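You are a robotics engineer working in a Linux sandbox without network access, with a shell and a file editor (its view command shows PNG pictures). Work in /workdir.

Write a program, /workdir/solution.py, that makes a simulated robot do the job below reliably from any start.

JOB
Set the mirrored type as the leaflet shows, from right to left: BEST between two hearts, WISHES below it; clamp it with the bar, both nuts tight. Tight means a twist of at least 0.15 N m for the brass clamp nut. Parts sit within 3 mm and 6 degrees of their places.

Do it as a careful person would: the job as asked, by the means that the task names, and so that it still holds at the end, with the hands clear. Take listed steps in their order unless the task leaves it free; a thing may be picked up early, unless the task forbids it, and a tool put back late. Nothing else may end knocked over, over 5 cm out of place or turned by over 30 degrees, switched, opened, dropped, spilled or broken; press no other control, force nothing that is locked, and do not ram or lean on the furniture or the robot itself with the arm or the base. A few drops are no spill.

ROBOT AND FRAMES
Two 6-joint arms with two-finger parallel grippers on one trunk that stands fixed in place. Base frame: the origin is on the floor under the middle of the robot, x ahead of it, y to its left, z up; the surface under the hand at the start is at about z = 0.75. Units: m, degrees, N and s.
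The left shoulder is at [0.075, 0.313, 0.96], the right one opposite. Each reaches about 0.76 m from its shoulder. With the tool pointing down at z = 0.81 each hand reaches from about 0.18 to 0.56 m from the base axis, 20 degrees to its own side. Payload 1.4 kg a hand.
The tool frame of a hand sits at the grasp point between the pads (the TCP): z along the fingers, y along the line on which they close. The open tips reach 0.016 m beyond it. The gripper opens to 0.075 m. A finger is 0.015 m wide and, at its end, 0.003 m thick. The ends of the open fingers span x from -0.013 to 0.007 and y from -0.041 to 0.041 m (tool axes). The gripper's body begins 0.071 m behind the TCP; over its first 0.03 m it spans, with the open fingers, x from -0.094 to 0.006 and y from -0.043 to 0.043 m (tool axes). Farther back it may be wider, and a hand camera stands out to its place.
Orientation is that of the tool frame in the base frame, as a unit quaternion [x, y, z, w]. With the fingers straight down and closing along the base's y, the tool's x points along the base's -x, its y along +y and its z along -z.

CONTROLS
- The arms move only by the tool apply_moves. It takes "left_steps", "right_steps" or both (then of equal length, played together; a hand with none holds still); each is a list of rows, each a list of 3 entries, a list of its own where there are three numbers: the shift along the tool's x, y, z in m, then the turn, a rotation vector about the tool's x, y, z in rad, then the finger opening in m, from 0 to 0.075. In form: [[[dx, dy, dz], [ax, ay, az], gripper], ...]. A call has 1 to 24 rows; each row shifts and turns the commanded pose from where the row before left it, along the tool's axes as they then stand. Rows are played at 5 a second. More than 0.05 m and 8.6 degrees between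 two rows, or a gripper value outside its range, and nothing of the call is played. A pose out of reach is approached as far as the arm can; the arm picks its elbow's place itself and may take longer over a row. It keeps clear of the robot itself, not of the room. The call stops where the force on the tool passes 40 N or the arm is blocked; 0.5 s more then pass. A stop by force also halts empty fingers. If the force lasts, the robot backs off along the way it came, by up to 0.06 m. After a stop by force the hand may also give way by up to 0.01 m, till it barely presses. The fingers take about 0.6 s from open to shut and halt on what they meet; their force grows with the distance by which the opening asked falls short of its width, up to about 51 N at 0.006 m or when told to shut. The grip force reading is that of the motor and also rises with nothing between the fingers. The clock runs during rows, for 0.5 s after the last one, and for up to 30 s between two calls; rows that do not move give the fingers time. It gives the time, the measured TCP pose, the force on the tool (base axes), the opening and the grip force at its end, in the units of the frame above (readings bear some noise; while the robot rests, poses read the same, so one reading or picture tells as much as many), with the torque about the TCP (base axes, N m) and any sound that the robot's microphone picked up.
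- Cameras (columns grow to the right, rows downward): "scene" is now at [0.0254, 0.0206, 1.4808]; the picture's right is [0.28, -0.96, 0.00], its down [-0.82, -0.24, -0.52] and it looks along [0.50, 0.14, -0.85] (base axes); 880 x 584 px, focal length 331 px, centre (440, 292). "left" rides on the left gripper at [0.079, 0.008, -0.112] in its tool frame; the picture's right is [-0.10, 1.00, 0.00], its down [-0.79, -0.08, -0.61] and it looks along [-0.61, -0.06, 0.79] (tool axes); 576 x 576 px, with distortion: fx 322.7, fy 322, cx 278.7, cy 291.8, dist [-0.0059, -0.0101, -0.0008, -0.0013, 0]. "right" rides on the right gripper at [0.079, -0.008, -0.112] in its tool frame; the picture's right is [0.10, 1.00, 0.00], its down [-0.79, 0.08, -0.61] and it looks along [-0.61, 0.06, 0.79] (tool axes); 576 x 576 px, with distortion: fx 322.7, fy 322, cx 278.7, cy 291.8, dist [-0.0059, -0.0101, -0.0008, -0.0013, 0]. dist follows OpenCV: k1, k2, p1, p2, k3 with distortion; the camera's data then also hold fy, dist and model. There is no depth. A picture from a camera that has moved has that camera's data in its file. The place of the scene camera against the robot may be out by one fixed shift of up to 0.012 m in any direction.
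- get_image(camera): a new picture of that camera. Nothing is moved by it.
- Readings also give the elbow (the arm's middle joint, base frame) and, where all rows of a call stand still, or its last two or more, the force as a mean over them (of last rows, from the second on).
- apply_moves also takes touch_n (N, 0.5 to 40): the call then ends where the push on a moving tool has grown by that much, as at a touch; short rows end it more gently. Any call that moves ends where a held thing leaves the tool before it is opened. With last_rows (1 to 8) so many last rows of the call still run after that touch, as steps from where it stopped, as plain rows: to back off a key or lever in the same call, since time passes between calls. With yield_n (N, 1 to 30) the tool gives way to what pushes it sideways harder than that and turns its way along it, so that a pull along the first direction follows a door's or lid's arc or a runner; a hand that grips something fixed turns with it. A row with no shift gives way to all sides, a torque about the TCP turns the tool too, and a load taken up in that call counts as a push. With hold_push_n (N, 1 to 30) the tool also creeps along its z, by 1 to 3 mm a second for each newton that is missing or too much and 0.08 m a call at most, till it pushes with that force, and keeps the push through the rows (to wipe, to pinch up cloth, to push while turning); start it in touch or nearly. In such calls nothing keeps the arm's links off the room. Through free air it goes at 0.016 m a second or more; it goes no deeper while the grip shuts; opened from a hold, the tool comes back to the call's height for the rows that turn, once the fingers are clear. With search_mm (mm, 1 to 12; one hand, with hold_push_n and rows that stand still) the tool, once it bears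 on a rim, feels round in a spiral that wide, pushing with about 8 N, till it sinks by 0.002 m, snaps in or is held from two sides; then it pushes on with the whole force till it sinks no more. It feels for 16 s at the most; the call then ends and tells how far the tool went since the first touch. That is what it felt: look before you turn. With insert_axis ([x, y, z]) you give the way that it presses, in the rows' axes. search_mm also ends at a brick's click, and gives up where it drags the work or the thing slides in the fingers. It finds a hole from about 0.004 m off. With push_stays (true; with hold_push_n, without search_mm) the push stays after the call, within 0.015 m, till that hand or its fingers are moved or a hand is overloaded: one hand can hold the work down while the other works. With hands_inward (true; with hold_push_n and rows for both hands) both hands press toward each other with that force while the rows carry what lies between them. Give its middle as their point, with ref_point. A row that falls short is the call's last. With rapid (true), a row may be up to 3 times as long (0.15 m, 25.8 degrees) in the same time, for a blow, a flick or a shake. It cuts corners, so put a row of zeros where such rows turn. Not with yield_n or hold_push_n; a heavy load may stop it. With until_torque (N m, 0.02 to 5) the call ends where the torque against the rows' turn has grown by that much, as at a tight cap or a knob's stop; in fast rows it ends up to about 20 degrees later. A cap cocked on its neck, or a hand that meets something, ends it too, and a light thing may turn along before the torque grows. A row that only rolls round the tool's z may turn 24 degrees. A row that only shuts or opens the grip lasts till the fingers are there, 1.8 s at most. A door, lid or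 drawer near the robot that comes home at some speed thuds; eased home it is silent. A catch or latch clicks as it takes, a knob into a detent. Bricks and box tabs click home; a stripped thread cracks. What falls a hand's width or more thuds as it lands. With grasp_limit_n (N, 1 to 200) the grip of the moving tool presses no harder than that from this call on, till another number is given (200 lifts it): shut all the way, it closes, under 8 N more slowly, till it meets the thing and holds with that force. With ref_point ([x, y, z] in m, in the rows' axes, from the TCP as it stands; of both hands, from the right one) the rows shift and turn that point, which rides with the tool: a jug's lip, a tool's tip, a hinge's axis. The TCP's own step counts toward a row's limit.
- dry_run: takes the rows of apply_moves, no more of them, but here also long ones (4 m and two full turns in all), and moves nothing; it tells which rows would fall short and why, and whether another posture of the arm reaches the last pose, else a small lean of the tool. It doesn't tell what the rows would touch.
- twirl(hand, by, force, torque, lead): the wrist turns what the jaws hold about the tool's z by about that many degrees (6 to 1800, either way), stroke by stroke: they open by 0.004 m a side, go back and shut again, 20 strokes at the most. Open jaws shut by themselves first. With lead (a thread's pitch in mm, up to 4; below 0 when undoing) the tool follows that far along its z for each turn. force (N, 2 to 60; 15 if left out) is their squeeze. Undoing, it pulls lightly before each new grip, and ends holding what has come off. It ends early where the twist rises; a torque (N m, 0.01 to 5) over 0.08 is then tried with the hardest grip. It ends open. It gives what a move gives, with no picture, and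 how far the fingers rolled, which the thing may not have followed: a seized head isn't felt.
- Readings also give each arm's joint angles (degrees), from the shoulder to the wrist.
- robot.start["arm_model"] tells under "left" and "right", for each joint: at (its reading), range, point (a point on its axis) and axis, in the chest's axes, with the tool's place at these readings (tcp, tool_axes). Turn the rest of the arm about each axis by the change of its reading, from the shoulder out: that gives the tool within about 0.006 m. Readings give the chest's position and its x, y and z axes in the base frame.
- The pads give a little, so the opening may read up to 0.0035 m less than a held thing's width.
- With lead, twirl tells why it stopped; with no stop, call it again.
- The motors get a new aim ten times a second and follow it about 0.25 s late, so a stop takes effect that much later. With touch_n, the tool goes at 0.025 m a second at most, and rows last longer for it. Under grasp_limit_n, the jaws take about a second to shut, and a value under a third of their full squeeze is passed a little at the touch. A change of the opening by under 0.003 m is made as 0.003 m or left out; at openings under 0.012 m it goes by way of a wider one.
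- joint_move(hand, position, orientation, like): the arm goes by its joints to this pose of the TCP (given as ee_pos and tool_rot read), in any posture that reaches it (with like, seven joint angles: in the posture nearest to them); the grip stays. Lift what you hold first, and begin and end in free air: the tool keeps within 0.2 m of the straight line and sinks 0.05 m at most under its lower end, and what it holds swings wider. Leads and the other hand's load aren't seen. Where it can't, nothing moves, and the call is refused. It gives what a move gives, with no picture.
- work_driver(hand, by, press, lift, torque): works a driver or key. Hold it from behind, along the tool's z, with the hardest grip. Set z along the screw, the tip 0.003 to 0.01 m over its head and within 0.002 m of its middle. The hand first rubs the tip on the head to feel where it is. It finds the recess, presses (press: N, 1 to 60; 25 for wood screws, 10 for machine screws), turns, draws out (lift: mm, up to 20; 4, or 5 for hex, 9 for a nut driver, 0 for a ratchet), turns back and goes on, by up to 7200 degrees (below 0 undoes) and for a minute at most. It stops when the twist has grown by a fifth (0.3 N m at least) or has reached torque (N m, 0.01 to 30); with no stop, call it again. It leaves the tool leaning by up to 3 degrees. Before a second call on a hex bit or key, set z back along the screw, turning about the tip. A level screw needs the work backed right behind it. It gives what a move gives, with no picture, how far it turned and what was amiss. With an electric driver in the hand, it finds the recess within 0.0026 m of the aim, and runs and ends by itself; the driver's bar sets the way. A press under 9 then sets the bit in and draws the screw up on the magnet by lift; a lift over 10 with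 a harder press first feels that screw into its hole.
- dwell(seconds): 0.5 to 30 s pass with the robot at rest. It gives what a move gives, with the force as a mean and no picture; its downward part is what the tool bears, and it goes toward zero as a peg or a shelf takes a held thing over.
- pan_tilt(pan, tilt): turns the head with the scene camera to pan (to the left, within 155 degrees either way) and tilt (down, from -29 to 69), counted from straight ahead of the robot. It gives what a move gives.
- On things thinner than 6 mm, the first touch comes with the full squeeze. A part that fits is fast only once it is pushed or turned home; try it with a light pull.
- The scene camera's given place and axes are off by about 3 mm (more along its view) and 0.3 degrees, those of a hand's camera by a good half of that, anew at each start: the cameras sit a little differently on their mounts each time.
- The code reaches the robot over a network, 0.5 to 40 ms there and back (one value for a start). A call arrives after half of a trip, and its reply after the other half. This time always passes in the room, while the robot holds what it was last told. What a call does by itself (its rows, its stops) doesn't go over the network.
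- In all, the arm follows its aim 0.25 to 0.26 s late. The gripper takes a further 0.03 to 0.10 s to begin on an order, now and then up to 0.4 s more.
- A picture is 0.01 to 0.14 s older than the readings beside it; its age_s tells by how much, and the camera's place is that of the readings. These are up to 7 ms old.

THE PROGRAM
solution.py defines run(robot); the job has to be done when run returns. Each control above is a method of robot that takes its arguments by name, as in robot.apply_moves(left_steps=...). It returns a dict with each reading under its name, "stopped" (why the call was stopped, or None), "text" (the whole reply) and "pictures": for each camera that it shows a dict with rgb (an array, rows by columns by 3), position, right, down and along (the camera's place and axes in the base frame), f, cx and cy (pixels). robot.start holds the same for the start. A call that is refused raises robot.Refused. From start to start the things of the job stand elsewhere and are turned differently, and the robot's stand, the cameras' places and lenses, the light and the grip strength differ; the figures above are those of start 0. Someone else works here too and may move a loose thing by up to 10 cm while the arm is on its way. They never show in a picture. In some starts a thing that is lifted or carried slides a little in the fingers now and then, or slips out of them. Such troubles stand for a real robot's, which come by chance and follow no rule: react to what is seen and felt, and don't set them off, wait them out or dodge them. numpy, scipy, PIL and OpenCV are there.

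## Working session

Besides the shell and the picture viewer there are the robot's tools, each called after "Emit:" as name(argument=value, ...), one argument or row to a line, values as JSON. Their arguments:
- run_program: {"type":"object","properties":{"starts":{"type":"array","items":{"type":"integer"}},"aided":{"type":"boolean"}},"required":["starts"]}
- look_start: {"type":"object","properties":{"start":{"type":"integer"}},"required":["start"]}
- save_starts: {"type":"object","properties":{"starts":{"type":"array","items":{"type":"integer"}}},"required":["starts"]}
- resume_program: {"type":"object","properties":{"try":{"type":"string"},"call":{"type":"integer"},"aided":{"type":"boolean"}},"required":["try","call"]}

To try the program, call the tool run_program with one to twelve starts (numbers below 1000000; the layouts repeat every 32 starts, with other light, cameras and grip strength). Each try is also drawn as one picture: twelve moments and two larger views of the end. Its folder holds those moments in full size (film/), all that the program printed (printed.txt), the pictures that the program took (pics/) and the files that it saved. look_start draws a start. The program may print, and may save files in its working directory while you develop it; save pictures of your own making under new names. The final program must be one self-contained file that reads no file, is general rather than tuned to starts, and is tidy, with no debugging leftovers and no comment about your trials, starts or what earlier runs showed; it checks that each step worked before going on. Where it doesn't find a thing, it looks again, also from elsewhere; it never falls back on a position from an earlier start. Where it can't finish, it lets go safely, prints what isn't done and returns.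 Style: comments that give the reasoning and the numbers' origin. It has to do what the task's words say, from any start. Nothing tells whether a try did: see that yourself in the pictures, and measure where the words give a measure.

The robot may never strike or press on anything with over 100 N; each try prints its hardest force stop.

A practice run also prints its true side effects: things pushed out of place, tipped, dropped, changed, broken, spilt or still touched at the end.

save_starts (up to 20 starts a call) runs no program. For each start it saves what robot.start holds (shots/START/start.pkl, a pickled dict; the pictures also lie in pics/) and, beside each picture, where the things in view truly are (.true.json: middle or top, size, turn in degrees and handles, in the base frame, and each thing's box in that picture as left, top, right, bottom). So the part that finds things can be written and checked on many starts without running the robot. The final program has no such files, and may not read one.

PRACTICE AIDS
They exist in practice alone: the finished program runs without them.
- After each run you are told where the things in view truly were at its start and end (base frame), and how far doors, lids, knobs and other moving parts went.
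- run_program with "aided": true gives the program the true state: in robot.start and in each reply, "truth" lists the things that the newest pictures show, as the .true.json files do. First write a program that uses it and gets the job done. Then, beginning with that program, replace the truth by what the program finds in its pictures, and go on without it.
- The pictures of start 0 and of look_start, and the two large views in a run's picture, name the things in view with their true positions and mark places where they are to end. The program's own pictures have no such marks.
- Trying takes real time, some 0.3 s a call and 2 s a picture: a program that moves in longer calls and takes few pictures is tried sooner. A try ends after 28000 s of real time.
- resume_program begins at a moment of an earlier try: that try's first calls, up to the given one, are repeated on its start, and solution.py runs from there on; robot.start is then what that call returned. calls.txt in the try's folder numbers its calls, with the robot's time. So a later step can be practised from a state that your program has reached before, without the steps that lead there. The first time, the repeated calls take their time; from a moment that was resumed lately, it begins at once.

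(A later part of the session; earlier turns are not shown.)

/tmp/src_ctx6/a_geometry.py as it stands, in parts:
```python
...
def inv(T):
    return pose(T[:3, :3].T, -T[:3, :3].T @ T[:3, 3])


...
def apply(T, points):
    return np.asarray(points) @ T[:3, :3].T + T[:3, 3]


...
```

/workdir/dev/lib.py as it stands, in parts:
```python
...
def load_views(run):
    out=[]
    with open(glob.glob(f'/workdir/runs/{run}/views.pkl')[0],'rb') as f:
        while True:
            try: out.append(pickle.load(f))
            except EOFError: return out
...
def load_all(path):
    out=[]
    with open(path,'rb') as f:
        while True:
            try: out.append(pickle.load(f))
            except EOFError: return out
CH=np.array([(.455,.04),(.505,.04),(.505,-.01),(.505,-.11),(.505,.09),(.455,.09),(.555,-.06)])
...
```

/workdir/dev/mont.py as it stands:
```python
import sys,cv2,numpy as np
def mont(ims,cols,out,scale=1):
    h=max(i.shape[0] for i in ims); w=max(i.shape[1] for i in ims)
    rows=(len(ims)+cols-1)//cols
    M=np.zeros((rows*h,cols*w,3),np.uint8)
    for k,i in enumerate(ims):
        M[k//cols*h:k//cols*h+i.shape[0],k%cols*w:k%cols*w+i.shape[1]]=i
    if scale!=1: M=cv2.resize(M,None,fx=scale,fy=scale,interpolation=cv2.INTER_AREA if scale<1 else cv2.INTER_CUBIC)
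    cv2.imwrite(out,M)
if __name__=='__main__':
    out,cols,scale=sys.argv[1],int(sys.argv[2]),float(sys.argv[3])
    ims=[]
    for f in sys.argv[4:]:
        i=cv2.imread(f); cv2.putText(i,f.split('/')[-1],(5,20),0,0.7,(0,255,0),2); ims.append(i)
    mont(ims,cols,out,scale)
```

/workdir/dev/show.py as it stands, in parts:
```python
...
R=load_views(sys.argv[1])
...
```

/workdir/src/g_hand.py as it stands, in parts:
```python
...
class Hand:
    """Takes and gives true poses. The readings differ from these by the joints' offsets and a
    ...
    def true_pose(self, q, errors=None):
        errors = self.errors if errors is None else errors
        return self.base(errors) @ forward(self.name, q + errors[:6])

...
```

```bash
cd /workdir && sed -n 225,400p runs/028_start8/dev.txt | cut -c1-200 | grep -v "chase \[" | head -120
```

```text
   misses 0:0.5 1:0.0 2:0.7 3:nan 4:nan 5:nan 6:0.5 7:0.5 8:0.5 9:nan 10:nan 11:nan
   misses 0:0.0 1:0.5 2:0.5 3:0.0 4:0.7 5:0.0 6:0.0 7:0.5 8:0.0 9:0.5 10:0.7 11:0.0
   misses 0:0.0 1:0.0 2:0.5 3:0.5 4:0.5 5:0.0 6:0.0 7:0.5 8:0.0 9:0.0 10:0.5 11:0.5
   misses 0:nan 1:nan 2:nan 3:0.5 4:0.5 5:0.5 6:0.0 7:0.0 8:0.0 9:0.5 10:0.7 11:0.5
   misses 0:nan 1:0.5 2:0.7 3:0.5 4:0.5 5:1.1 6:0.5 7:1.0 8:0.5 9:0.5 10:0.0 11:0.0
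   misses 0:0.0 1:0.5 2:0.5 3:0.0 4:0.7 5:0.5 6:nan 7:0.5 8:0.0 9:0.5 10:0.7 11:0.5
CHECKPOINT type t=702.0
## bar right cost 3.54 at [ 98. -94.   0.] up [-0.  0.  1.] z [ 0.5   0.07 -0.86] w 19.2 home t=702
   reached [-0.44 -2.32  4.18]
   FAIL: the bar isn't where it should be
   bar 0.84 [96.87 90.89  0.08] [ 0.  1. -0.] [-0.  0.  1.]
## bar right cost 3.53 at [ 97. -93.   0.] up [-0.  0.  1.] z [ 0.5   0.07 -0.86] w 19.2 home t=743
   reached [-1.08 -1.35 -0.69]
   took 0.86 [ 0.99 -0.64 -0.48] 0.2 0.019
   held 0.8147248576850106
   hover [-0.95  0.16 20.73] [-0.71 -2.16 52.3 ] [-8.41 -0.29 -0.04] 0.019 [([0, -1, 41], 9, -90.0)]
   land [-1.07  0.05 17.99] [-1.15 -1.96 47.4 ] [-7.82  0.16  0.01] 0.019 [([1, -2, 39], 8, -90.0)]
   level [ 2.09  2.81 18.33] [ 1.97  2.42 31.34] [-3.45  0.52  0.02] 0.019 [([4, 1, 33], 4, -90.0)]
   press [ 2.22  2.67 18.36] [ 1.15  2.48 27.23] [-2.36  0.86  0.26] 0.019 [([4, 1, 31], 3, -90.0)]
   held 0.7681340923466173
   hover [ 0.37  0.43 24.16] [ 0.54 -1.86 55.5 ] [-8.34  0.02 -0.05] 0.019 [([1, -2, 45], 8, -90.0)]
   land [-0.62 -1.22 16.43] [ 0.27 -3.29 46.22] [-7.93 -0.27 -0.22] 0.019 [([0, -1, 37], 8, -90.0)]
   level [-2.24  0.26 -0.59] [-2.81  0.23  3.2 ] [-1.   -0.26  0.15] 0.019 [([-1, 1, 7], 2, -90.0)]
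   press [-2.49 -0.71 -0.76] [-2.46 -0.71 -0.15] [-0.16  0.06 -0.01] 0.019 [([-1, 1, 6], 2, -90.0)]
   bar check 0.81 [  -1.3   108.99    6.25   -2.64 -106.99    4.1 ] [([-2, 1, 6], 0, -90.0)]
CHECKPOINT bar t=787.4
## nut right cost 2.60 at [-154. -178.  -16.] up [0. 0. 1.] z [-0.17  0.   -0.98] w 24.0 home t=787
   reached [0.05 0.31 0.08]
   took 0.78 [-1.94 -0.83  0.17] 0.0 0.022
   first stroke 180 150 0.3323157538574881
   held 0.7244426537738382
   hover [-1.39 -0.99 26.75] [0.01 0.01 1.  ] -180.0 0.022 [0.03, 0.02, 0.01] [([-2, -111, 27], 1, 180.0), ([69, -309, -7], 0, 134.0)] None
   land [ 0.13  0.36 25.12] [-0. -0.  1.] 179.9 0.022 [-0.04, -0.02, 0.01] [([-1, -110, 26], 1, 179.0), ([69, -309, -7], 0, 134.0)] None
   forth [ 0.4   1.08 25.25] [-0.01  0.    1.  ] 30.6 0.022 [-0.03, -0.03, 0.06] [([0, -106, 26], 1, 30.0), ([69, -308, -7], 0, 134.0)] None
   pull [-1.33  1.4  33.14] [-0.  0.  1.] 30.7 0.022 [0.0, 0.04, 0.05] [([-2, -106, 32], 1, 30.0), ([69, -308, -7], 0, 134.0)] None
   held 0.72754230459307
   hover [-1.94 -0.66 28.2 ] [0.01 0.   1.  ] -180.0 0.022 [-0.01, 0.01, -0.01] [([-3, -110, 28], 0, 180.0), ([69, -308, -7], 0, 134.0)] None
   land [-0.71  1.74 25.67] [ 0. -0.  1.] -179.8 0.022 [0.01, 0.01, 0.03] [([-1, -110, 26], 0, 180.0), ([69, -308, -7], 0, 134.0)] None
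   forth [-0.05 -0.71 21.15] [0.   0.01 1.  ] 30.6 0.022 [0.1, -0.03, 0.04] [([-1, -107, 20], 0, 30.0), ([69, -308, -7], 0, 134.0)] None
   pull [-0.66 -0.37 21.32] [0.02 0.02 1.  ] 30.7 0.022 [0.24, -0.35, 0.01] [([-1, -107, 20], 0, 30.0), ([69, -308, -7], 0, 134.0)] None
## turn -1 right 150 [ 0.    0.17 -0.98] [ 0.   -2.43 13.79] t=833
   stroke 0 20.18 149.2 [-1.32  2.53 20.08] dq6 0.52 M 0.07 59.3 0.0227  None
   stroke 1 19.76 148.8 [-2.1   3.94 21.78] dq6 0.58 M 0.05 58.4 0.0225  None
   stroke 2 19.34 149.1 [-1.73  4.35 20.99] dq6 0.31 M 0.07 58.9 0.0225  None
   stroke 3 18.92 148.4 [-1.92  3.3  20.4 ] dq6 0.83 M 0.03 59.0 0.0225  None
   stroke 4 18.51 148.9 [-2.32  3.67 18.89] dq6 0.38 M 0.03 59.1 0.0225  None
   FAIL: the nut isn't where it should be
   misses 0:1.1 1:0.5 2:0.5 3:0.0 4:0.5 5:0.7 6:0.5 7:1.0 8:0.7 9:0.5 10:0.0 11:nan
   misses 0:0.7 1:0.0 2:0.5 3:0.0 4:0.7 5:0.0 6:0.5 7:1.0 8:0.5 9:0.5 10:0.5 11:0.0
   misses 0:0.5 1:0.0 2:0.5 3:0.0 4:0.5 5:nan 6:0.0 7:0.0 8:0.0 9:0.0 10:0.5 11:nan
   misses 0:nan 1:0.7 2:0.7 3:0.5 4:0.7 5:0.5 6:0.5 7:0.7 8:0.0 9:0.5 10:1.1 11:0.5
   misses 0:nan 1:nan 2:nan 3:0.5 4:0.0 5:0.5 6:0.0 7:0.5 8:0.0 9:0.5 10:0.0 11:0.5
   misses 0:0.5 1:0.0 2:0.5 3:0.0 4:0.5 5:nan 6:nan 7:0.5 8:0.0 9:0.0 10:0.5 11:0.0
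   found []
   found [('nut', '0.55', [-1, -111])]
## nut right cost 2.97 at [  68. -311.   -7.] up [ 0. -0.  1.] z [-0.17 -0.   -0.98] w 24.0 home t=954
   reached [ 0.87 -0.71 -1.22]
   took 0.81 [-0.14 -0.77  1.8 ] 0.1 0.022
   first stroke 105 150 0.34062198594912607
   held 0.7100871459694988
   hover [-0.09  0.17 27.1 ] [ 0.   -0.01  1.  ] 105.3 0.022 [0.02, 0.0, 0.04] [([-1, -107, 18], 0, 0.0), ([0, -112, 28], 0, -120.0)] None
   land [-0.32 -0.02 26.39] [ 0. -0.  1.] 105.0 0.022 [0.04, 0.08, 0.03] [([-1, -107, 18], 0, 0.0), ([0, -112, 28], 1, -121.0)] None
   forth [-6.79  3.05 26.51] [ 0.02 -0.    1.  ] -44.3 0.022 [0.06, -0.01, 0.05] [([-1, -107, 18], 0, 0.0), ([-9, -102, 28], 2, 90.0)] None
   pull [-8.91  2.8  34.29] [ 0.03 -0.    1.  ] -44.6 0.022 [0.06, -0.02, -0.01] [([-1, -107, 18], 0, 0.0), ([-10, -102, 36], 2, 90.0)] None
   held 0.7433442265795205
   hover [ 1.13  0.44 31.19] [-0.   -0.01  1.  ] 105.1 0.022 [-0.03, 0.02, -0.05] [([-1, -107, 18], 0, 0.0), ([0, -111, 31], 1, -120.0)] None
   land [ 0.34  0.35 27.79] [-0. -0.  1.] 105.0 0.022 [0.03, 0.03, 0.02] [([-1, -107, 18], 0, 0.0), ([0, -111, 28], 1, -121.0)] None
   forth [-7.59  2.27 27.96] [ 0.02 -0.    1.  ] -44.1 0.022 [0.03, -0.05, 0.03] [([-1, -107, 18], 0, -2.0), ([-10, -102, 28], 2, 91.0)] None
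   pull [-11.81   1.71  32.27] [0.04 0.   1.  ] -44.2 0.022 [0.02, 0.02, 0.01] [([-1, -107, 18], 0, -2.0), ([-14, -104, 31], 3, 91.0)] None
   held 0.7541993464052286
   hover [ 2.1  -0.14 28.42] [-0. -0.  1.] 105.1 0.022 [-0.02, 0.02, -0.02] [([-1, -107, 18], 0, -2.0), ([1, -110, 29], 1, -120.0)] None
   land [ 1.76  1.27 27.21] [-0. -0.  1.] 105.2 0.022 [-0.04, 0.06, 0.03] [([-1, -107, 18], 0, -2.0), ([1, -110, 28], 1, -120.0)] None
   forth [-6.66  2.51 27.19] [ 0.03 -0.01  1.  ] -44.2 0.022 [0.06, -0.02, 0.04] [([-1, -107, 18], 0, -11.0), ([-8, -103, 28], 2, 90.0)] None
   pull [-9.96  1.68 31.9 ] [ 0.04 -0.    1.  ] -44.3 0.022 [0.04, -0.02, 0.02] [([-1, -107, 18], 0, -11.0), ([-11, -104, 32], 3, 90.0)] None
   held 0.7199346405228756
   hover [-0.81  2.22 31.51] [-0.01 -0.    1.  ] 105.4 0.022 [-0.02, 0.06, -0.01] [([-1, -107, 18], 0, -11.0), ([-1, -110, 31], 1, -120.0)] None
   land [-1.14  0.31 28.13] [-0.01 -0.    1.  ] 105.1 0.022 [-0.03, 0.01, 0.0] [([-1, -107, 18], 0, -11.0), ([-1, -110, 28], 1, -120.0)] None
   forth [-9.42  2.91 27.43] [ 0.02 -0.    1.  ] -44.1 0.022 [0.09, 0.02, 0.05] [([-1, -107, 18], 0, -12.0), ([-10, -103, 28], 1, 91.0)] None
   pull [-11.17   2.08  33.33] [ 0.03 -0.01  1.  ] -44.1 0.022 [-0.01, 0.01, 0.0] [([-1, -107, 18], 0, -12.0), ([-12, -104, 32], 2, 91.0)] None
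   held 0.7096677559912853
   hover [-0.55  0.79 27.73] [0.   0.01 1.  ] 105.4 0.022 [0.0, 0.0, 0.04] [([-1, -107, 18], 0, -12.0), ([-1, -110, 28], 0, -120.0)] None
   land [-0.65  0.89 27.13] [0.   0.01 1.  ] 104.9 0.022 [-0.02, 0.03, 0.02] [([-1, -107, 18], 0, -12.0), ([-1, -110, 28], 0, -121.0)] None
   forth [-7.22  5.1  27.49] [ 0.03 -0.01  1.  ] -44.2 0.022 [0.04, -0.03, 0.06] [([-1, -107, 18], 0, -18.0), ([-9, -99, 28], 1, 91.0)] None
   pull [-9.68  4.71 32.49] [ 0.04 -0.01  1.  ] -44.5 0.022 [-0.06, -0.08, -0.05] [([-1, -107, 18], 0, -18.0), ([-11, -100, 33], 2, 90.0)] None
   held 0.7258769063180827
   hover [-1.06 -0.18 28.72] [-0.   -0.01  1.  ] 105.2 0.022 [-0.04, 0.01, 0.01] [([-1, -107, 18], 0, -18.0), ([-2, -111, 28], 1, -120.0)] None
   land [-1.33 -0.55 27.26] [ 0.01 -0.    1.  ] 105.0 0.022 [0.01, 0.09, -0.02] [([-1, -107, 18], 0, -18.0), ([-2, -111, 28], 0, -120.0)] None
   forth [-4.22  2.09 27.33] [ 0.01 -0.01  1.  ] -44.3 0.022 [0.06, -0.03, 0.03] [([-1, -107, 18], 0, -26.0), ([-5, -104, 28], 1, 90.0)] None
   pull [-4.37  1.7  35.32] [ 0.02 -0.01  1.  ] -44.4 0.022 [0.01, 0.0, -0.04] [([-1, -107, 18], 0, -26.0), ([-5, -105, 35], 1, 90.0)] None
   FAIL: the nut didn't go onto its stud
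   misses 0:0.0 1:0.0 2:0.7 3:0.5 4:0.7 5:0.7 6:0.0 7:0.5 8:0.0 9:0.5 10:0.5 11:0.0
   misses 0:0.7 1:0.0 2:0.5 3:0.0 4:0.5 5:0.0 6:0.5 7:0.5 8:0.0 9:0.0 10:0.0 11:0.0
   misses 0:0.0 1:0.0 2:0.7 3:0.5 4:0.5 5:0.5 6:0.5 7:0.5 8:0.5 9:0.5 10:1.1 11:0.5
   misses 0:nan 1:nan 2:nan 3:0.5 4:0.0 5:1.1 6:nan 7:0.0 8:0.0 9:0.5 10:0.7 11:0.0
   misses 0:nan 1:0.7 2:0.7 3:0.5 4:0.7 5:0.5 6:0.5 7:0.7 8:0.0 9:0.5 10:1.1 11:0.5
   misses 0:0.0 1:0.5 2:0.7 3:0.5 4:0.7 5:0.0 6:nan 7:0.5 8:0.0 9:0.5 10:0.7 11:0.5
   found []
## nut right cost 2.65 at [-153.   -3.  -16.] up [ 0. -0.  1.] z [-0.17 -0.   -0.98] w 24.0 home t=1111
   reached [ 0.41 -1.02  0.57]
   took 0.81 [-1.41 -0.82  0.37] 0.1 0.0225
   first stroke 165 150 0.33360769182165584
   held 0.730974945533769
   hover [ 0.01  1.98 29.06] [ 0.01 -0.01  1.  ] 165.1 0.0225 [-0.04, 0.04, 0.01] [([-1, -107, 18], 0, -26.0), ([0, -110, 29], 0, -68.0)] None
   land [-0.7   2.3  27.62] [-0. -0.  1.] 165.2 0.0225 [0.04, 0.09, 0.05] [([-1, -107, 18], 0, -26.0), ([0, -111, 28], 0, -68.0)] None
   forth [-1.12 -4.64 27.09] [0.01 0.02 1.  ] 15.2 0.0225 [0.05, -0.03, 0.07] [([-1, -107, 18], 0, -40.0), ([0, -113, 28], 0, 142.0)] None
   pull [-2.65 -6.47 33.19] [0.02 0.02 1.  ] 15.3 0.0225 [0.04, 0.0, 0.02] [([-1, -107, 18], 0, -40.0), ([-3, -114, 33], 1, 142.0)] None
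   held 0.7074346405228756
   hover [ 0.78  0.1  30.13] [-0. -0.  1.] 165.3 0.0225 [-0.02, -0.05, 0.02] [([-1, -107, 18], 0, -40.0), ([0, -111, 31], 1, -68.0)] None
   land [ 1.13  0.89 26.81] [-0.01 -0.    1.  ] 165.3 0.0225 [0.06, 0.04, 0.03] [([-1, -107, 18], 0, -40.0), ([1, -111, 28], 1, -68.0)] None
   forth [-3.09  1.45 26.63] [0.01 0.   1.  ] 15.3 0.0225 [0.04, 0.0, 0.06] [([-1, -107, 18], 0, -53.0), ([-5, -103, 28], 1, 142.0)] None
   pull [-5.66  1.13 30.72] [0.02 0.   1.  ] 15.4 0.0225 [0.02, 0.04, -0.03] [([-1, -107, 18], 0, -53.0), ([-7, -104, 31], 1, 142.0)] None
   held 0.7294989106753812
   hover [ 1.68  0.74 30.21] [ 0. -0.  1.] 165.2 0.0225 [0.01, -0.01, -0.01] [([-1, -107, 18], 0, -53.0), ([1, -110, 32], 0, -68.0)] None
   land [ 2.49  1.85 26.28] [-0.01 -0.01  1.  ] 165.2 0.0225 [0.0, 0.05, 0.01] [([-1, -107, 18], 0, -53.0), ([2, -109, 28], 1, -68.0)] None
   forth [-0.8  -2.42 26.21] [0.01 0.01 1.  ] 15.5 0.0225 [0.01, -0.03, 0.09] [([0, -107, 18], 0, -102.0), ([-2, -108, 28], 0, 142.0)] None
   pull [-1.4 -2.3 33.6] [0.02 0.01 1.  ] 15.6 0.0225 [0.0, 0.0, 0.04] [([0, -107, 18], 0, -102.0), ([-2, -108, 34], 1, 142.0)] None
   held 0.7354139433551197
   hover [-2.64  0.03 29.42] [-0. -0.  1.] 165.0 0.0225 [-0.01, -0.01, 0.01] [([0, -107, 18], 0, -102.0), ([-3, -112, 30], 1, -68.0)] None
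   land [-1.27  0.42 26.11] [-0. -0.  1.] 164.9 0.0225 [0.03, 0.01, 0.01] [([0, -107, 18], 0, -102.0), ([-1, -111, 28], 1, -68.0)] None
   forth [-3.53 -1.18 25.75] [0.   0.01 1.  ] 15.8 0.0225 [0.03, -0.05, 0.05] [([0, -107, 18], 0, -141.0), ([-4, -108, 28], 1, 143.0)] None
```

```bash
cd /workdir && sed -n 270,284p runs/028_start8/dev.txt | cut -c1-200; echo; sed -n 296,345p runs/028_start24/dev.txt | cut -c1-200; cd dev; python3 show.py 028_start8 | tr '\n' ' ' | cut -c1-3000 | grep -o "1[4-9][0-9][^ ]* *[a-z0-9]*" | tr '\n' ';' | head -c 1500; cat show.py
```

```text
   chase [-1.19  0.13 -0.7 ] 0.77 291 1
   hover [-1.94 -0.66 28.2 ] [0.01 0.   1.  ] -180.0 0.022 [-0.01, 0.01, -0.01] [([-3, -110, 28], 0, 180.0), ([69, -308, -7], 0, 134.0)] None
   land [-0.71  1.74 25.67] [ 0. -0.  1.] -179.8 0.022 [0.01, 0.01, 0.03] [([-1, -110, 26], 0, 180.0), ([69, -308, -7], 0, 134.0)] None
   forth [-0.05 -0.71 21.15] [0.   0.01 1.  ] 30.6 0.022 [0.1, -0.03, 0.04] [([-1, -107, 20], 0, 30.0), ([69, -308, -7], 0, 134.0)] None
   pull [-0.66 -0.37 21.32] [0.02 0.02 1.  ] 30.7 0.022 [0.24, -0.35, 0.01] [([-1, -107, 20], 0, 30.0), ([69, -308, -7], 0, 134.0)] None
## turn -1 right 150 [ 0.    0.17 -0.98] [ 0.   -2.43 13.79] t=833
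   chase [-2.22 -0.98  0.32] 0.78 354 1
   stroke 0 20.18 149.2 [-1.32  2.53 20.08] dq6 0.52 M 0.07 59.3 0.0227  None
   stroke 1 19.76 148.8 [-2.1   3.94 21.78] dq6 0.58 M 0.05 58.4 0.0225  None
   stroke 2 19.34 149.1 [-1.73  4.35 20.99] dq6 0.31 M 0.07 58.9 0.0225  None
   stroke 3 18.92 148.4 [-1.92  3.3  20.4 ] dq6 0.83 M 0.03 59.0 0.0225  None
   stroke 4 18.51 148.9 [-2.32  3.67 18.89] dq6 0.38 M 0.03 59.1 0.0225  None
   chase [-2.06 -0.87  1.16] 0.79 267 1
   FAIL: the nut isn't where it should be
   chase [ 0.39 -0.55 -0.29] 0.87 491 1

   stroke 2 19.36 149.4 [-2.03  3.98 20.4 ] dq6 0.02 M 0.1 57.5 0.0226  None
   stroke 3 18.95 149.4 [-1.13  1.88 19.04] dq6 0.30 M 0.03 58.4 0.0226  None
   stroke 4 18.53 149.7 [-1.28  2.19 19.51] dq6 0.18 M 0.08 58.0 0.0226  None
   chase [ 0.01  0.76 -0.24] 0.80 369 1
   stroke 5 18.11 149.5 [-0.59  1.34 16.85] dq6 0.21 M 0.07 57.9 0.0226  None
   stroke 6 17.70 149.5 [-0.79  1.64 18.37] dq6 0.29 M 0.05 57.6 0.0226  None
   stroke 7 17.28 149.6 [ 0.35  0.51 17.29] dq6 0.48 M 0.03 57.8 0.0226  None
   stroke 8 16.86 149.5 [-1.07  2.44 18.44] dq6 0.33 M 0.05 58.5 0.0224  None
   stroke 9 16.45 149.4 [-0.34  1.73 18.36] dq6 0.35 M 0.06 57.7 0.0224  None
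   chase [ 0.41  1.06 -0.5 ] 0.76 355 1
   stroke 10 16.03 149.6 [-0.58  0.63 16.08] dq6 0.14 M 0.01 58.3 0.0221  None
   stroke 11 15.61 149.7 [-0.92  1.37 17.17] dq6 0.03 M 0.0 58.2 0.0221  None
   stroke 12 15.40 75.7 [-1.07  0.64 17.5 ] dq6 0.62 M 0.11 58.4 0.0221  None
   end 76.4 [-1.47  0.46 55.48] dq6 -0.11 M 0.02 0.1 0.0382 [([-1, 0, 6], 0, -90.0), ([0, -107, 15], 0, -106.0)] None
CHECKPOINT screw-1False t=1011.9
## nut right cost 3.28 at [ -10. -347.  -15.] up [-0.    0.17  0.99] z [ 0.    0.17 -0.99] w 24.0 ('stop', array([-120., -120.]), array([0., 0., 1.])) t=1011
   reached [ 0.37 -0.23 -0.98]
   opening 0.0
   FAIL: the nut isn't where it should be
   found [('nut', '0.74', [-33, -342])]
## nut right cost 3.21 at [ -33. -342.  -16.] up [0.   0.13 0.99] z [ 0.1   0.1  -0.99] w 24.0 ('stop', array([-120., -120.]), array([0., 0., 1.])) t=1036
   reached [-0.35 -2.62 -0.88]
   opening 0.0
   FAIL: the nut isn't where it should be
   found [('nut', '0.62', [-19, -344])]
## nut right cost 2.89 at [ -19. -344.  -13.] up [-0.    0.26  0.97] z [-0.08  0.07 -0.99] w 24.0 ('stop', array([-180.,  -60.]), array([0.04, 0.17, 0.98])) t=1059
   reached [ 0.62  0.23 -1.45]
   opening 0.0
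   FAIL: the nut isn't where it should be
   found [('nut', '0.65', [-41, -350])]
## nut right cost 3.08 at [ -41. -350.  -15.] up [0.   0.12 0.99] z [ 0.1   0.06 -0.99] w 24.0 ('stop', array([-120., -210.]), array([0., 0., 1.])) t=1081
   reached [-0.01 -1.11 -0.31]
   took 0.68 [-0.72 -1.98 -1.47] 0.1 0.0226
   put nut 0.73 [ 0.84 -1.72 -0.14] 4.9
## nut left cost 2.16 at [-119. -212.  -16.] up [0. 0. 1.] z [-0.  0. -1.] w 24.0 home t=1106
   reached [-0.56  0.36 -1.22]
   took 0.78 [-0.09 -0.15  1.19] 0.1 0.0226
   first stroke 0 150 0.3000004129986961
   held 0.685044319097502
   chase [ 0.72  1.78 -0.03] 0.85 452 1
   hover [-0.23  0.06 30.72] [-0. -0.  1.] -0.2 0.0226 [0.05, 0.05, 0.0] [([0, -107, 15], 0, -106.0), ([-1, 107, 31], 1, 134.0)] None
   land [-0.32 -0.1  24.68] [ 0. -0.  1.] -0.2 0.0226 [0.13, 0.03, 0.02] [([0, -107, 15], 0, -106.0), ([-1, 107, 26], 1, 134.0)] None
   forth [ 1.04  1.37 25.1 ] [ 0. -0.  1.] -149.8 0.0226 [-0.01, 0.1, 0.05] [([0, -107, 15], 0, -106.0), ([3, 114, 26], 1, -15.0)] None
   pull [-1.62  3.05 29.99] [ 0.01 -0.01  1.  ] -150.0 0.0226 [0.02, -0.02, 0.02] [([0, -107, 15], 0, -106.0), ([1, 115, 30], 1, -16.0)] None
   held 0.7077518130539886
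   chase [ 1.12  2.06 -0.75] 0.86 453 1
   hover [-1.67 -1.05 28.77] [0.01 0.   1.  ] 0.0 0.0226 [-0.01, 0.01, -0.02] [([0, -107, 15], 0, -106.0), ([-2, 107, 29], 1, 134.0)] None
   land [-0.36 -0.03 25.16] [0. 0. 1.] 0.2 0.0226 [0.06, 0.02, -0.01] [([0, -107, 15], 0, -106.0), ([-1, 107, 26], 1, 134.0)] None
   forth [-0.85  1.97 25.46] [-0.   -0.01  1.  ] -149.2 0.0226 [-0.02, 0.07, 0.06] [([0, -107, 15], 0, -106.0), ([2, 115, 26], 0, -15.0)] None
   pull [-2.9   4.45 31.52] [ 0.01 -0.01  1.  ] -149.1 0.0226 [0.05, -0.03, 0.0] [([0, -107, 15], 0, -106.0), ([-1, 115, 31], 1, -15.0)] None
141 take;142 survey;145 survey;148 take;150 bar;152 survey;154 survey;156 take;158 nut;160 turn;162 survey;165 survey;171 survey;179 take;181 nut;189 survey;192 survey;198 survey;from lib import *
# show.py run i,j,k [crop]  -> /tmp/a.png ; without indices lists tags
R=load_views(sys.argv[1])
if len(sys.argv)<3:
    last=None
    for i,r in enumerate(R):
        if (r['tag'],r['hand'])!=last: print(i,r['tag'],r['hand'][0],end=' | ');last=(r['tag'],r['hand'])
    print(len(R));sys.exit()
idx=[]
for a in sys.argv[2].split(','):
    idx+=list(range(int(a.split(':')[0]),int(a.split(':')[1]))) if ':' in a else [int(a)]
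mode=sys.argv[3] if len(sys.argv)>3 else 'top'
ims=[]
for i in idx:
    r=R[i];v=mkview(r);s=2 if mode=='zoom' else 1;im=canvas(v,s)
    for kind,T,glyph in r.get('parts',[]) if mode!='raw' else []:
        p=globals()[kind](T);p.glyph=glyph;E=p.edges(apply(inv(T),v.camera[:3,3]));P=apply(T,E[:,:3])
        if (apply(inv(v.camera),P)[:,2]>.03).all(): dots(im,v,P[v.sees(v.project(P),1)|(s==2)],(0,255,0),s,0)
    im=im[130*2:330*2,180*2:380*2] if mode=='zoom' else cv2.resize(im[:390],None,fx=.7,fy=.7,interpolation=cv2.INTER_AREA)
    cv2.putText(im,'%d %s'%(i,r['tag']),(3,14),0,.5,(0,255,255),1);ims.append(im)
while len(ims)%4 and len(ims)>4: ims.append(0*ims[0])
cv2.imwrite('/tmp/a.png',np.vstack([np.hstack(ims[k:k+4]) for k in range(0,len(ims),4)]))
```

```bash
cd /workdir/dev; python3 show.py 028_start8 160,161 raw; cp /tmp/a.png /tmp/b.png; python3 - <<'E'
from lib import *
M=load_all('/workdir/runs/028_start8/moves.pkl');R=load_views('028_start8');r=R[161]
import types
from t35 import offline_hands
h=Hand.__new__(Hand);h.name='right';h.errors=r['errors']
for m in M:
    if r['clock']-14<m['clock']<r['clock']+12:
        T=h.true_pose(m['q']);Tc=h.true_pose(m['cmd']);print('%.1f'%m['clock'],m['tag'],(apply(inv(r['seen']),T[:3,3])-[0,-.108,0])*1000,(apply(inv(r['seen']),Tc[:3,3])-[0,-.108,0])*1000,m['gap'],m['F'],m['stopped'])
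print([(t['name'],t['centre'],t['tilt']) for t in R[162]['truth'] if 'nut' in t['name']])
E
python3 show.py 028_start24
```

```text
884.0 turn [-0.48 -4.46 36.33] [-0.89 -2.67 36.15] 0.0375 [-6.4, -2.2, 0.3] None
889.7 turn [-3.47  5.69 32.69] [-1.79  3.3  32.4 ] 0.0225 [-6.1, -2.2, 0.1] None
896.1 turn [ 0.61 -2.89 34.77] [-0.57 -1.23 36.03] 0.0385 [2.1, 0.7, 0.6] None
896.9 turn [-1.59 -3.09 34.91] [-0.83 -0.46 37.91] 0.0385 [3.3, 0.3, -0.8] None
902.4 turn [-1.91  4.5  38.88] [-0.57  4.25 35.47] 0.0 [-3.5, -1.8, 0.1] None
903.2 turn [-2.49  6.31 40.98] [-1.6   6.6  41.23] 0.0 [-5.8, -2.3, -0.4] None
904.1 turn [-0.95  6.81 44.18] [-1.6   6.6  41.23] 0.036 [-2.0, -1.4, 0.1] None
905.2 turn [-2.42  5.62 81.55] [-1.34  6.21 86.28] 0.036 [2.7, 0.9, -0.3] None
906.6 survey [-42.46  94.44 118.54] [-42.45  94.54 121.4 ] 0.036 [-2.8, -3.1, -0.8] None
[('brass clamp nut', [0.504, -0.117, 0.789], 0), ('brass clamp nut', [0.574, -0.318, 0.764], 0)]
0 calib l | 8 calib r | 16 survey l | 19 survey r | 34 survey l | 46 take r | 48 set0 r | 50 proof r | 51 take l | 53 set1 l | 55 proof l | 56 take l | 58 set2 l | 60 proof l | 61 take r | 63 set3 r | 65 proof r | 66 survey r | 69 survey l | 72 take l | 74 set4 l | 76 proof l | 77 take l | 80 put l | 82 take l | 84 set5 l | 86 proof l | 87 take l | 89 set6 l | 91 proof l | 92 take r | 94 set7 r | 96 proof r | 97 take r | 99 put r | 101 take r | 103 set8 r | 105 proof r | 106 take l | 108 set9 l | 115 survey l | 118 survey r | 121 survey l | 124 take r | 125 survey r | 128 survey l | 132 take r | 134 set9 r | 136 proof r | 137 take l | 139 put l | 141 take l | 143 set10 l | 145 proof l | 146 take l | 149 put l | 151 take l | 153 set11 l | 155 proof l | 156 survey l | 159 take l | 161 bar l | 162 survey l | 164 survey r | 166 take r |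 168 nut r | 170 turn r | 173 take r | 174 survey r | 179 take r | 180 survey r | 185 take r | 186 survey r | 191 take r | 193 put r | 195 take l | 197 nut l | 202 turn l | 205 turn r | 206
```

View /tmp/b.png

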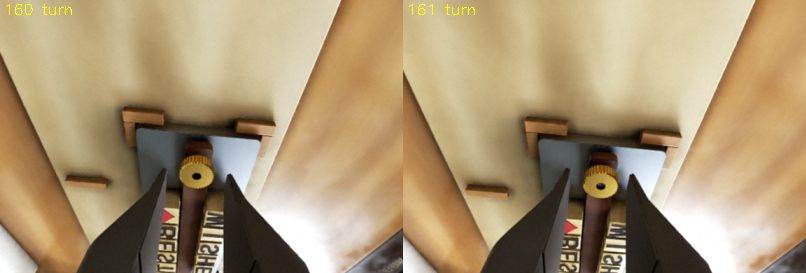

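```bash
cd /workdir/dev; python3 show.py 028_start24 173,179,185,191 zoom; python3 - <<'E'
from lib import *
M=load_all('/workdir/runs/028_start24/moves.pkl');R=load_views('028_start24');C=pickle.load(open('/workdir/runs/028_start24/C.pkl','rb'))['C']
off=np.append(C[:2,3]-CH[np.argmin(np.linalg.norm(CH-C[:2,3],axis=1))],0)
for i in (173,179,185,191):
    r=R[i];h=Hand.__new__(Hand);h.name='right';h.errors=r['errors']
    t=[t for t in r['truth'] if 'nut' in t['name']][-1]
    t=min([t for t in r['truth'] if 'nut' in t['name']],key=lambda t:t['centre'][1]);p=np.array(t['centre'])+off;print(i,t)
    for m in M:
        if r['clock']<m['clock']<r['clock']+7 and m['tag']=='take':
            T=h.true_pose(m['q']);print('  %.1f'%m['clock'],'nut in tool',apply(inv(T),p)*1000,'z %.1f'%(T[2,3]*1000),m['gap'],m['F'],T[:3,1])
E
```

```text
173 {'name': 'brass clamp nut', 'centre': [0.446, -0.256, 0.755], 'size': [0.024, 0.024, 0.01], 'yaw': -87.0, 'tilt': 0, 'foot_top_z': [0.75, 0.76]}
  1015.7 nut in tool [-1.82 -1.09 46.06] z 800.6 0.0361 [2.5, 0.6, 0.3] [-0.94  0.29  0.17]
  1016.6 nut in tool [-0.28 -1.21 31.46] z 786.2 0.0361 [-1.5, -0.4, -0.2] [-0.94  0.29  0.17]
  1017.6 nut in tool [-1.69 -0.77 20.33] z 775.1 0.0361 [-1.4, -0.2, -0.1] [-0.94  0.3   0.18]
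  1019.0 nut in tool [-1.56 -0.33 20.8 ] z 775.5 0.0 [-1.3, 0.1, 0.7] [-0.94  0.29  0.17]
  1019.7 nut in tool [-1.56 -0.33 20.8 ] z 775.5 0.0 [0.3, -0.6, 0.0] [-0.94  0.29  0.17]
  1021.0 nut in tool [-1.43 -0.1  19.23] z 773.9 0.0359 [-1.3, -0.3, 0.2] [-0.94  0.29  0.18]
179 {'name': 'brass clamp nut', 'centre': [0.423, -0.251, 0.755], 'size': [0.024, 0.024, 0.01], 'yaw': -105.0, 'tilt': 0, 'foot_top_z': [0.75, 0.76]}
  1040.2 nut in tool [ 0.24 -2.87 43.56] z 798.5 0.0359 [0.3, -1.1, 1.9] [0.99 0.05 0.12]
  1041.1 nut in tool [ 0.81 -0.89 29.88] z 784.7 0.0359 [-1.3, -0.2, 1.3] [0.99 0.06 0.12]
  1042.1 nut in tool [ 2.6   1.39 19.2 ] z 773.7 0.0359 [-2.2, -1.0, 1.2] [0.99 0.06 0.11]
  1043.6 nut in tool [ 2.4  -0.66 20.4 ] z 775.1 0.0 [-0.9, 0.5, 1.0] [0.99 0.06 0.11]
  1044.4 nut in tool [ 2.81 -1.23 20.67] z 775.4 0.0 [-0.8, 0.0, -0.3] [0.99 0.06 0.11]
  1045.5 nut in tool [ 3.04 -1.6  20.55] z 775.3 0.0359 [-0.7, -0.2, -0.8] [0.99 0.06 0.11]
185 {'name': 'brass clamp nut', 'centre': [0.437, -0.253, 0.755], 'size': [0.024, 0.024, 0.01], 'yaw': -131.0, 'tilt': 0, 'foot_top_z': [0.75, 0.76]}
  1064.3 nut in tool [ 0.66  0.12 44.65] z 799.3 0.0359 [-1.9, -0.8, 0.5] [-0.99  0.01  0.13]
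  1065.3 nut in tool [ 2.34  1.03 33.25] z 787.9 0.0359 [-1.6, -1.0, 1.2] [-0.99  0.01  0.13]
  1066.2 nut in tool [-0.94 -0.34 20.63] z 775.5 0.0359 [1.3, 0.0, 0.1] [-0.99  0.02  0.13]
  1067.6 nut in tool [-1.24  2.   20.71] z 775.3 0.0 [0.9, 0.3, 0.7] [-0.99  0.01  0.12]
  1068.3 nut in tool [-1.65  3.95 20.21] z 774.6 0.0 [1.7, -0.1, 0.3] [-0.99  0.01  0.11]
  1069.3 nut in tool [-2.17  3.84 19.93] z 774.3 0.0359 [0.3, -0.2, -0.7] [-0.99  0.02  0.11]
191 {'name': 'brass clamp nut', 'centre': [0.416, -0.258, 0.755], 'size': [0.024, 0.024, 0.01], 'yaw': -98.0, 'tilt': 0, 'foot_top_z': [0.75, 0.76]}
  1089.6 nut in tool [-2.13  0.2  45.83] z 800.7 0.0359 [0.6, 0.3, 0.6] [-0.96  0.27  0.08]
  1090.6 nut in tool [-1.72 -2.05 32.64] z 787.7 0.0359 [-3.7, -0.6, 1.6] [-0.96  0.26  0.09]
  1091.6 nut in tool [-0.78  0.1  19.48] z 774.4 0.0359 [-0.5, -0.4, 0.6] [-0.96  0.27  0.09]
  1092.9 nut in tool [-1.06 -1.8  17.68] z 772.8 0.0226 [-1.7, -0.3, -0.5] [-0.96  0.27  0.09]
  1094.1 nut in tool [-3.6  -3.14 57.98] z 813.1 0.0226 [1.1, 0.4, -1.6] [-0.96  0.27  0.1 ]
```

View /tmp/a.png

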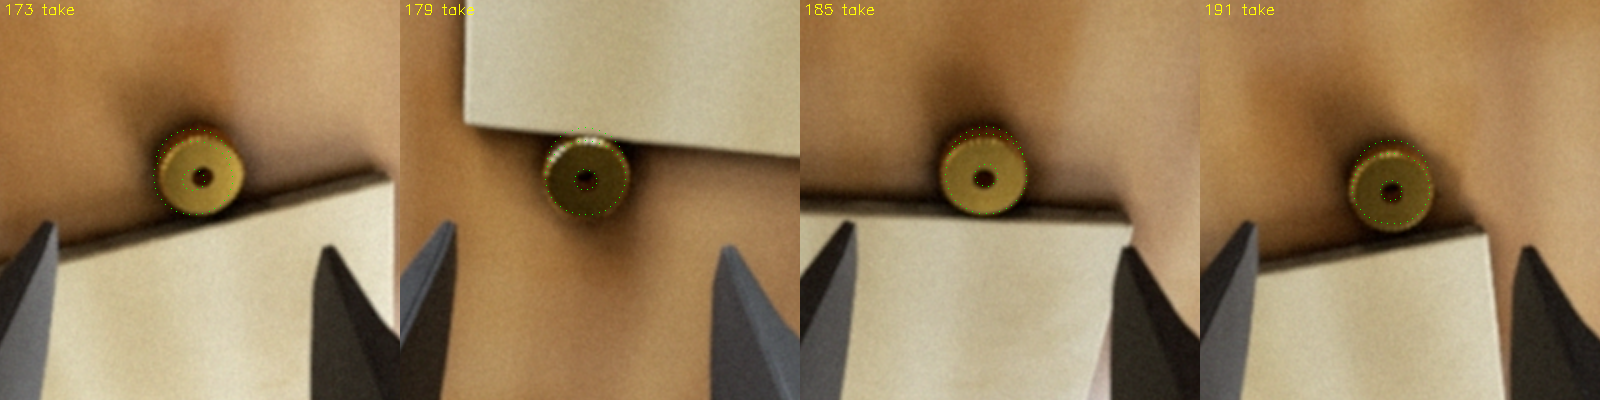

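```bash
cd /workdir && sed -n 3,125p runs/028_start10/dev.txt | cut -c1-190 | grep -v "chase \[\|misses\|above \|hover"
```

```text
CHECKPOINT survey t=73.8
## heart block left cost 2.19 at [-10. 244.   2.] up [ 0. -0.  1.] z [ 0.34 -0.   -0.94] w 22.0 home t=73
   FAIL: the heart block isn't where it should be
   found [('heart block', '0.80', [74, 237]), ('block', '0.57', [109, 360])]
## heart block left cost 2.85 at [-128. -297.   -8.] up [-0.  0.  1.] z [-0.5  -0.   -0.87] w 22.0 home t=107
   reached [0.61 0.3  1.27]
   opening 0.0286
   FAIL: the heart block isn't where it should be
   found [('heart block', '0.62', [-130, -300])]
## heart block left cost 3.01 at [ 74. 237.   3.] up [-0. -0.  1.] z [-0.34 -0.   -0.94] w 20.0 ('stop', array([-120.,    0.]), array([0., 0., 1.])) t=142
   reached [-0.32 -0.52 -1.26]
   took 0.87 [-0.86 -0.81  1.09] 0.2 0.0191
   put heart block 0.88 [-3.1   1.42  0.08] 0.2
## heart block right cost 1.97 at [-123.    1.   -6.] up [0. 0. 1.] z [-0.64 -0.   -0.77] w 22.0 home t=170
   reached [0.67 0.7  0.45]
   took 0.78 [-0.28  0.2   0.29] 0.0 0.021
   land   [ 5.1 -3.7 -4.5] rot [-11.8  -9.1   1. ] ('err', [0.4, -1.0, 3.1], ([3, -1, 8], 15, -89.0))
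   corner [-4.4  4.6 -6.9] rot [-10.9  -8.1   1.5] ('err', [4.6, -5.2, 3.9], ([-2, 3, 6], 14, -89.0))
   press  [-1.1  0.9 -8.7] rot [-0.1  0.2  0.3] ('err', [1.0, -1.0, 3.2], ([0, 0, 0], 1, -89.0))
   verdict -7.4 [-0.17  2.81 -1.28] 2.8 0.55
   SET 0 [('heart', [0, 0, 0], 0, -89.0)]
CHECKPOINT fill0 t=201.8
## B block right cost 2.83 at [  14. -236.    3.] up [-0. -0.  1.] z [-0.17  0.   -0.98] w 20.0 ('stop', array([-180.,    0.]), array([0., 0., 1.])) t=201
   reached [ 1.61 -0.2   0.48]
   took 0.81 [-1.37  0.29  0.73] 0.5 0.0191
   put B block 0.83 [ 0.74 -1.07 -0.1 ] 0.3
## B block left cost 1.94 at [-179.   -1.   -6.] up [0. 0. 1.] z [ 0.5  -0.   -0.87] w 22.0 home t=221
   reached [-0.85 -0.55 -0.2 ]
   took 0.76 [ 2.62 -0.88 -0.32] 0.0 0.021
   land   [ 6.5 -4.9  1. ] rot [-12.1  -9.3   1. ] ('err', [-0.9, 2.0, -1.5], ([3, 1, 9], 16, -90.0))
   land   [ 6.  -6.2  0.7] rot [-12.2  -9.1   1.1] ('err', [-0.5, 1.3, -0.1], ([3, -1, 10], 16, -90.0))
   land   [ 7.3 -3.4  0.1] rot [-12.1  -8.8   0.9] ('err', [-0.8, 1.6, -0.4], ([4, 2, 9], 16, -90.0))
   land   [ 5.5 -1.2  0.4] rot [-12.   -8.9   1.1] ('err', [-1.0, 0.4, -0.7], ([2, 3, 9], 16, -90.0))
   land   [ 6.  -4.5  1.8] rot [-12.2  -9.4   1.5] ('err', [-0.4, 2.5, -1.3], ([3, 2, 10], 16, -89.0))
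   FAIL: the B block didn't go into its pocket
   found []
## B block left cost 3.27 at [-120.   -2.   -6.] up [ 0. -0.  1.] z [ 0.5  -0.   -0.87] w 22.0 home t=319
   reached [-0.95  0.61 -0.31]
   took 0.82 [ 3.15 -0.71  0.71] 0.1 0.021
   land   [ 7.  -3.9  4.2] rot [-12.1  -9.1   0.9] ('err', [-0.4, 2.1, -2.6], ([4, 2, 11], 16, -90.0))
   land   [ 5.7 -5.9  2. ] rot [-11.8  -8.8   1.1] ('err', [-1.3, 1.1, -0.3], ([2, -1, 11], 16, -90.0))
   land   [ 8.2 -4.7  2.9] rot [-12.1  -9.    0.9] ('err', [-0.6, 1.9, -1.3], ([5, 1, 11], 16, -90.0))
   land   [ 6.2 -2.4  3.3] rot [-12.2  -9.1   1.2] ('err', [-0.6, 2.5, -0.6], ([3, 4, 12], 16, -90.0))
   land   [ 4.7 -4.3  3.7] rot [-12.1  -9.2   1. ] ('err', [-0.1, 2.5, -1.1], ([2, 2, 12], 16, -90.0))
   FAIL: the B block didn't go into its pocket
   found []
## B block left cost 4.23 at [-120.   -1.   -6.] up [ 0. -0.  1.] z [ 0. -0. -1.] w 22.0 ('stop', array([-120.,   60.]), array([0., 0., 1.])) t=413
   reached [ 0.02  1.09 -1.37]
   took 0.86 [ 0.62 -0.99  1.82] 0.0 0.021
   put B block 0.88 [0.18 0.3  0.35] 0.7
## B block right cost 3.41 at [-120.   60.   -6.] up [-0. -0.  1.] z [-0.64  0.   -0.77] w 22.0 home t=435
   reached [-1.51  1.12 -1.17]
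   took 0.80 [-0.09  0.32  1.69] 0.2 0.021
   land   [ 5.1 -3.9 -5.2] rot [-12.   -9.2   1. ] ('err', [0.5, 0.1, 2.8], ([3, 0, 7], 15, -90.0))
   corner [-4.1  2.4 -6.7] rot [-11.5  -8.8   1.1] ('err', [4.5, -3.1, 2.4], ([-2, 3, 5], 15, -90.0))
   press  [-0.7 -1.8 -8.2] rot [-0.7  0.2 -0.2] ('err', [0.7, 1.7, 2.6], ([0, 0, 0], 0, -90.0))
   verdict -5.3 [0.16 2.41 0.65] 2.4 0.56
   SET 1 [('b', [0, 0, 0], 0, -90.0)]
CHECKPOINT fill1 t=468.6
## E block left cost 2.72 at [ 96. 179.   4.] up [0. 0. 1.] z [-0.5   0.   -0.87] w 20.0 ('stop', array([-180.,  -60.]), array([0., 0., 1.])) t=468
   reached [0.12 0.68 0.13]
   took 0.81 [-1.11 -0.77 -1.17] 0.1 0.0193
   put E block 0.84 [-1.45 -1.1  -0.24] 1.0
## E block left cost 1.72 at [-181.  -61.   -6.] up [-0. -0.  1.] z [ 0.34  0.   -0.94] w 22.0 home t=491
   reached [ 0.02 -0.06 -0.99]
   took 0.84 [-0.86 -0.97 -0.49] 0.0 0.021
```

```bash
cd /workdir && for s in 10 14 24 5 8 12; do echo "--- $s"; grep -B4 -A1 "block isn't where" runs/028_start$s/dev.txt | grep -v "CHECKP\|SET\|misses\|chase \[\|^--" | cut -c1-170; done | tail -n +12
```

```text
   put S block 0.81 [-0.31 -0.6  -0.54] 0.3
## S block left cost 1.30 at [-180.  -61.   -7.] up [-0. -0.  1.] z [ 0.34  0.   -0.94] w 22.0 home t=542
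   reached [-0.96  0.67  1.27]
   opening 0.0288
   FAIL: the S block isn't where it should be
   found [('S block', '0.55', [-182, -64])]
   put T block 0.85 [ 1.3  -1.49  0.72] 0.9
## T block left cost 1.21 at [-119.  269.   -5.] up [-0. -0.  1.] z [ 0.17  0.   -0.98] w 22.0 home t=658
   reached [-1.4   0.01  0.22]
   opening 0.0286
   FAIL: the T block isn't where it should be
   found [('T block', '0.64', [-119, 268])]
## W block left cost 2.71 at [ 89. 285.   2.] up [-0.  0.  1.] z [-0.5   0.   -0.87] w 22.0 ('stop', array([-120.,   30.]), array([0., 0., 1.])) t=768
   reached [ 1.52 -1.08  1.17]
   opening 0.0288
   FAIL: the W block isn't where it should be
   found [('W block', '0.63', [90, 286]), ('nut', '0.56', [132, 211])]
## S block left cost 2.83 at [ 22. 342.  -1.] up [ 0.29 -0.24  0.93] z [-0.09 -0.29 -0.95] w 22.0 ('stop', array([-180.,  150.]), array([0., 0., 1.])) t=876
   reached [0.64 2.04 1.72]
   opening 0.0288
   FAIL: the S block isn't where it should be
   found [('S block', '0.73', [22, 343])]
   put H block 0.73 [0.26 1.68 0.89] 0.4
## H block left cost 1.35 at [-180.  152.   -5.] up [ 0. -0.  1.] z [ 0.5  -0.   -0.87] w 22.0 home t=983
   reached [-1.08 -0.75  0.55]
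   opening 0.0286
   FAIL: the H block isn't where it should be
   found [('H block', '0.65', [-182, 149])]
## H block left cost 1.35 at [-182.  149.   -7.] up [0. 0. 1.] z [ 0.5  -0.   -0.87] w 22.0 home t=1010
   reached [ 0.08  0.42 -1.12]
   opening 0.0286
   FAIL: the H block isn't where it should be
   found [('H block', '0.63', [-183, 150])]
--- 14
   reached [1.31 0.59 0.61]
   took 0.81 [-0.56  1.05 -1.96] 0.2 0.0192
   put E block 0.74 [0.15 4.64 0.51] 0.0
## E block right cost 1.80 at [-180.  -55.   -5.] up [ 0. -0.  1.] z [-0.5   0.   -0.87] w 22.0 home t=223
   FAIL: the E block isn't where it should be
   found [('E block', '0.64', [-151, -4])]
--- 24
   found []
## H block right cost 1.61 at [-152.   -0.   -6.] up [ 0. -0.  1.] z [-0.5  -0.   -0.87] w 22.0 home t=603
   FAIL: the H block isn't where it should be
   found [('H block', '0.62', [-145, 91])]
--- 5
   found [('S block', '0.66', [-62, 266])]
## S block left cost 1.85 at [-62. 266.  -4.] up [ 0. -0.  1.] z [ 0.34 -0.   -0.94] w 22.0 home t=641
   reached [-0.37  0.68  0.68]
   opening 0.0285
   FAIL: the S block isn't where it should be
   found [('S block', '0.64', [-65, 268])]
--- 8
   put heart block 0.86 [ 2.89  1.59 -0.  ] 0.7
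## heart block left cost 1.97 at [-117.   62.   -6.] up [-0.  0.  1.] z [ 0.34  0.   -0.94] w 22.0 home t=312
   reached [-0.19 -1.38  3.59]
   opening 0.0285
   FAIL: the heart block isn't where it should be
   found [('heart block', '0.61', [-117, 62])]
   took 0.80 [-1.06  0.02  0.55] 0.1 0.021
   put W block 0.81 [0.46 1.06 0.29] 0.6
## W block right cost 1.09 at [-120.   61.   -6.] up [-0.  0.  1.] z [-0.17  0.   -0.98] w 22.0 home t=425
   reached [1.12 1.74 3.44]
   FAIL: the W block isn't where it should be
   found [('W block', '0.60', [-119, 62])]
--- 12
## S block left cost 1.85 at [-157. -176.   -7.] up [-0. -0.  1.] z [-0.17 -0.   -0.98] w 22.0 home t=283
   reached [-0.49 -1.78  4.57]
   FAIL: the S block isn't where it should be
   found [('S block', '0.64', [-158, -177])]
## S block right cost 1.41 at [  50. -216.    2.] up [0. 0. 1.] z [-0.17 -0.   -0.98] w 22.0 home t=528
   FAIL: the S block isn't where it should be
   found [('S block', '0.79', [81, -157])]
   reached [0.29 0.32 0.07]
   took 0.56 [-0.66  0.66 -1.75] 0.0 0.0192
   put block 0.73 [-1.92 -8.75  0.22] 4.0
## block left cost 3.09 at [-152.   -9.   -7.] up [-0.98  0.   -0.18] z [-0.65 -0.   -0.76] w 20.0 ('stop', array([-180.,   60.]), array([-0.34,  0.  ,  0.94])) t=642
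   FAIL: the block isn't where it should be
   found [('block', '0.60', [-152, -8])]
```

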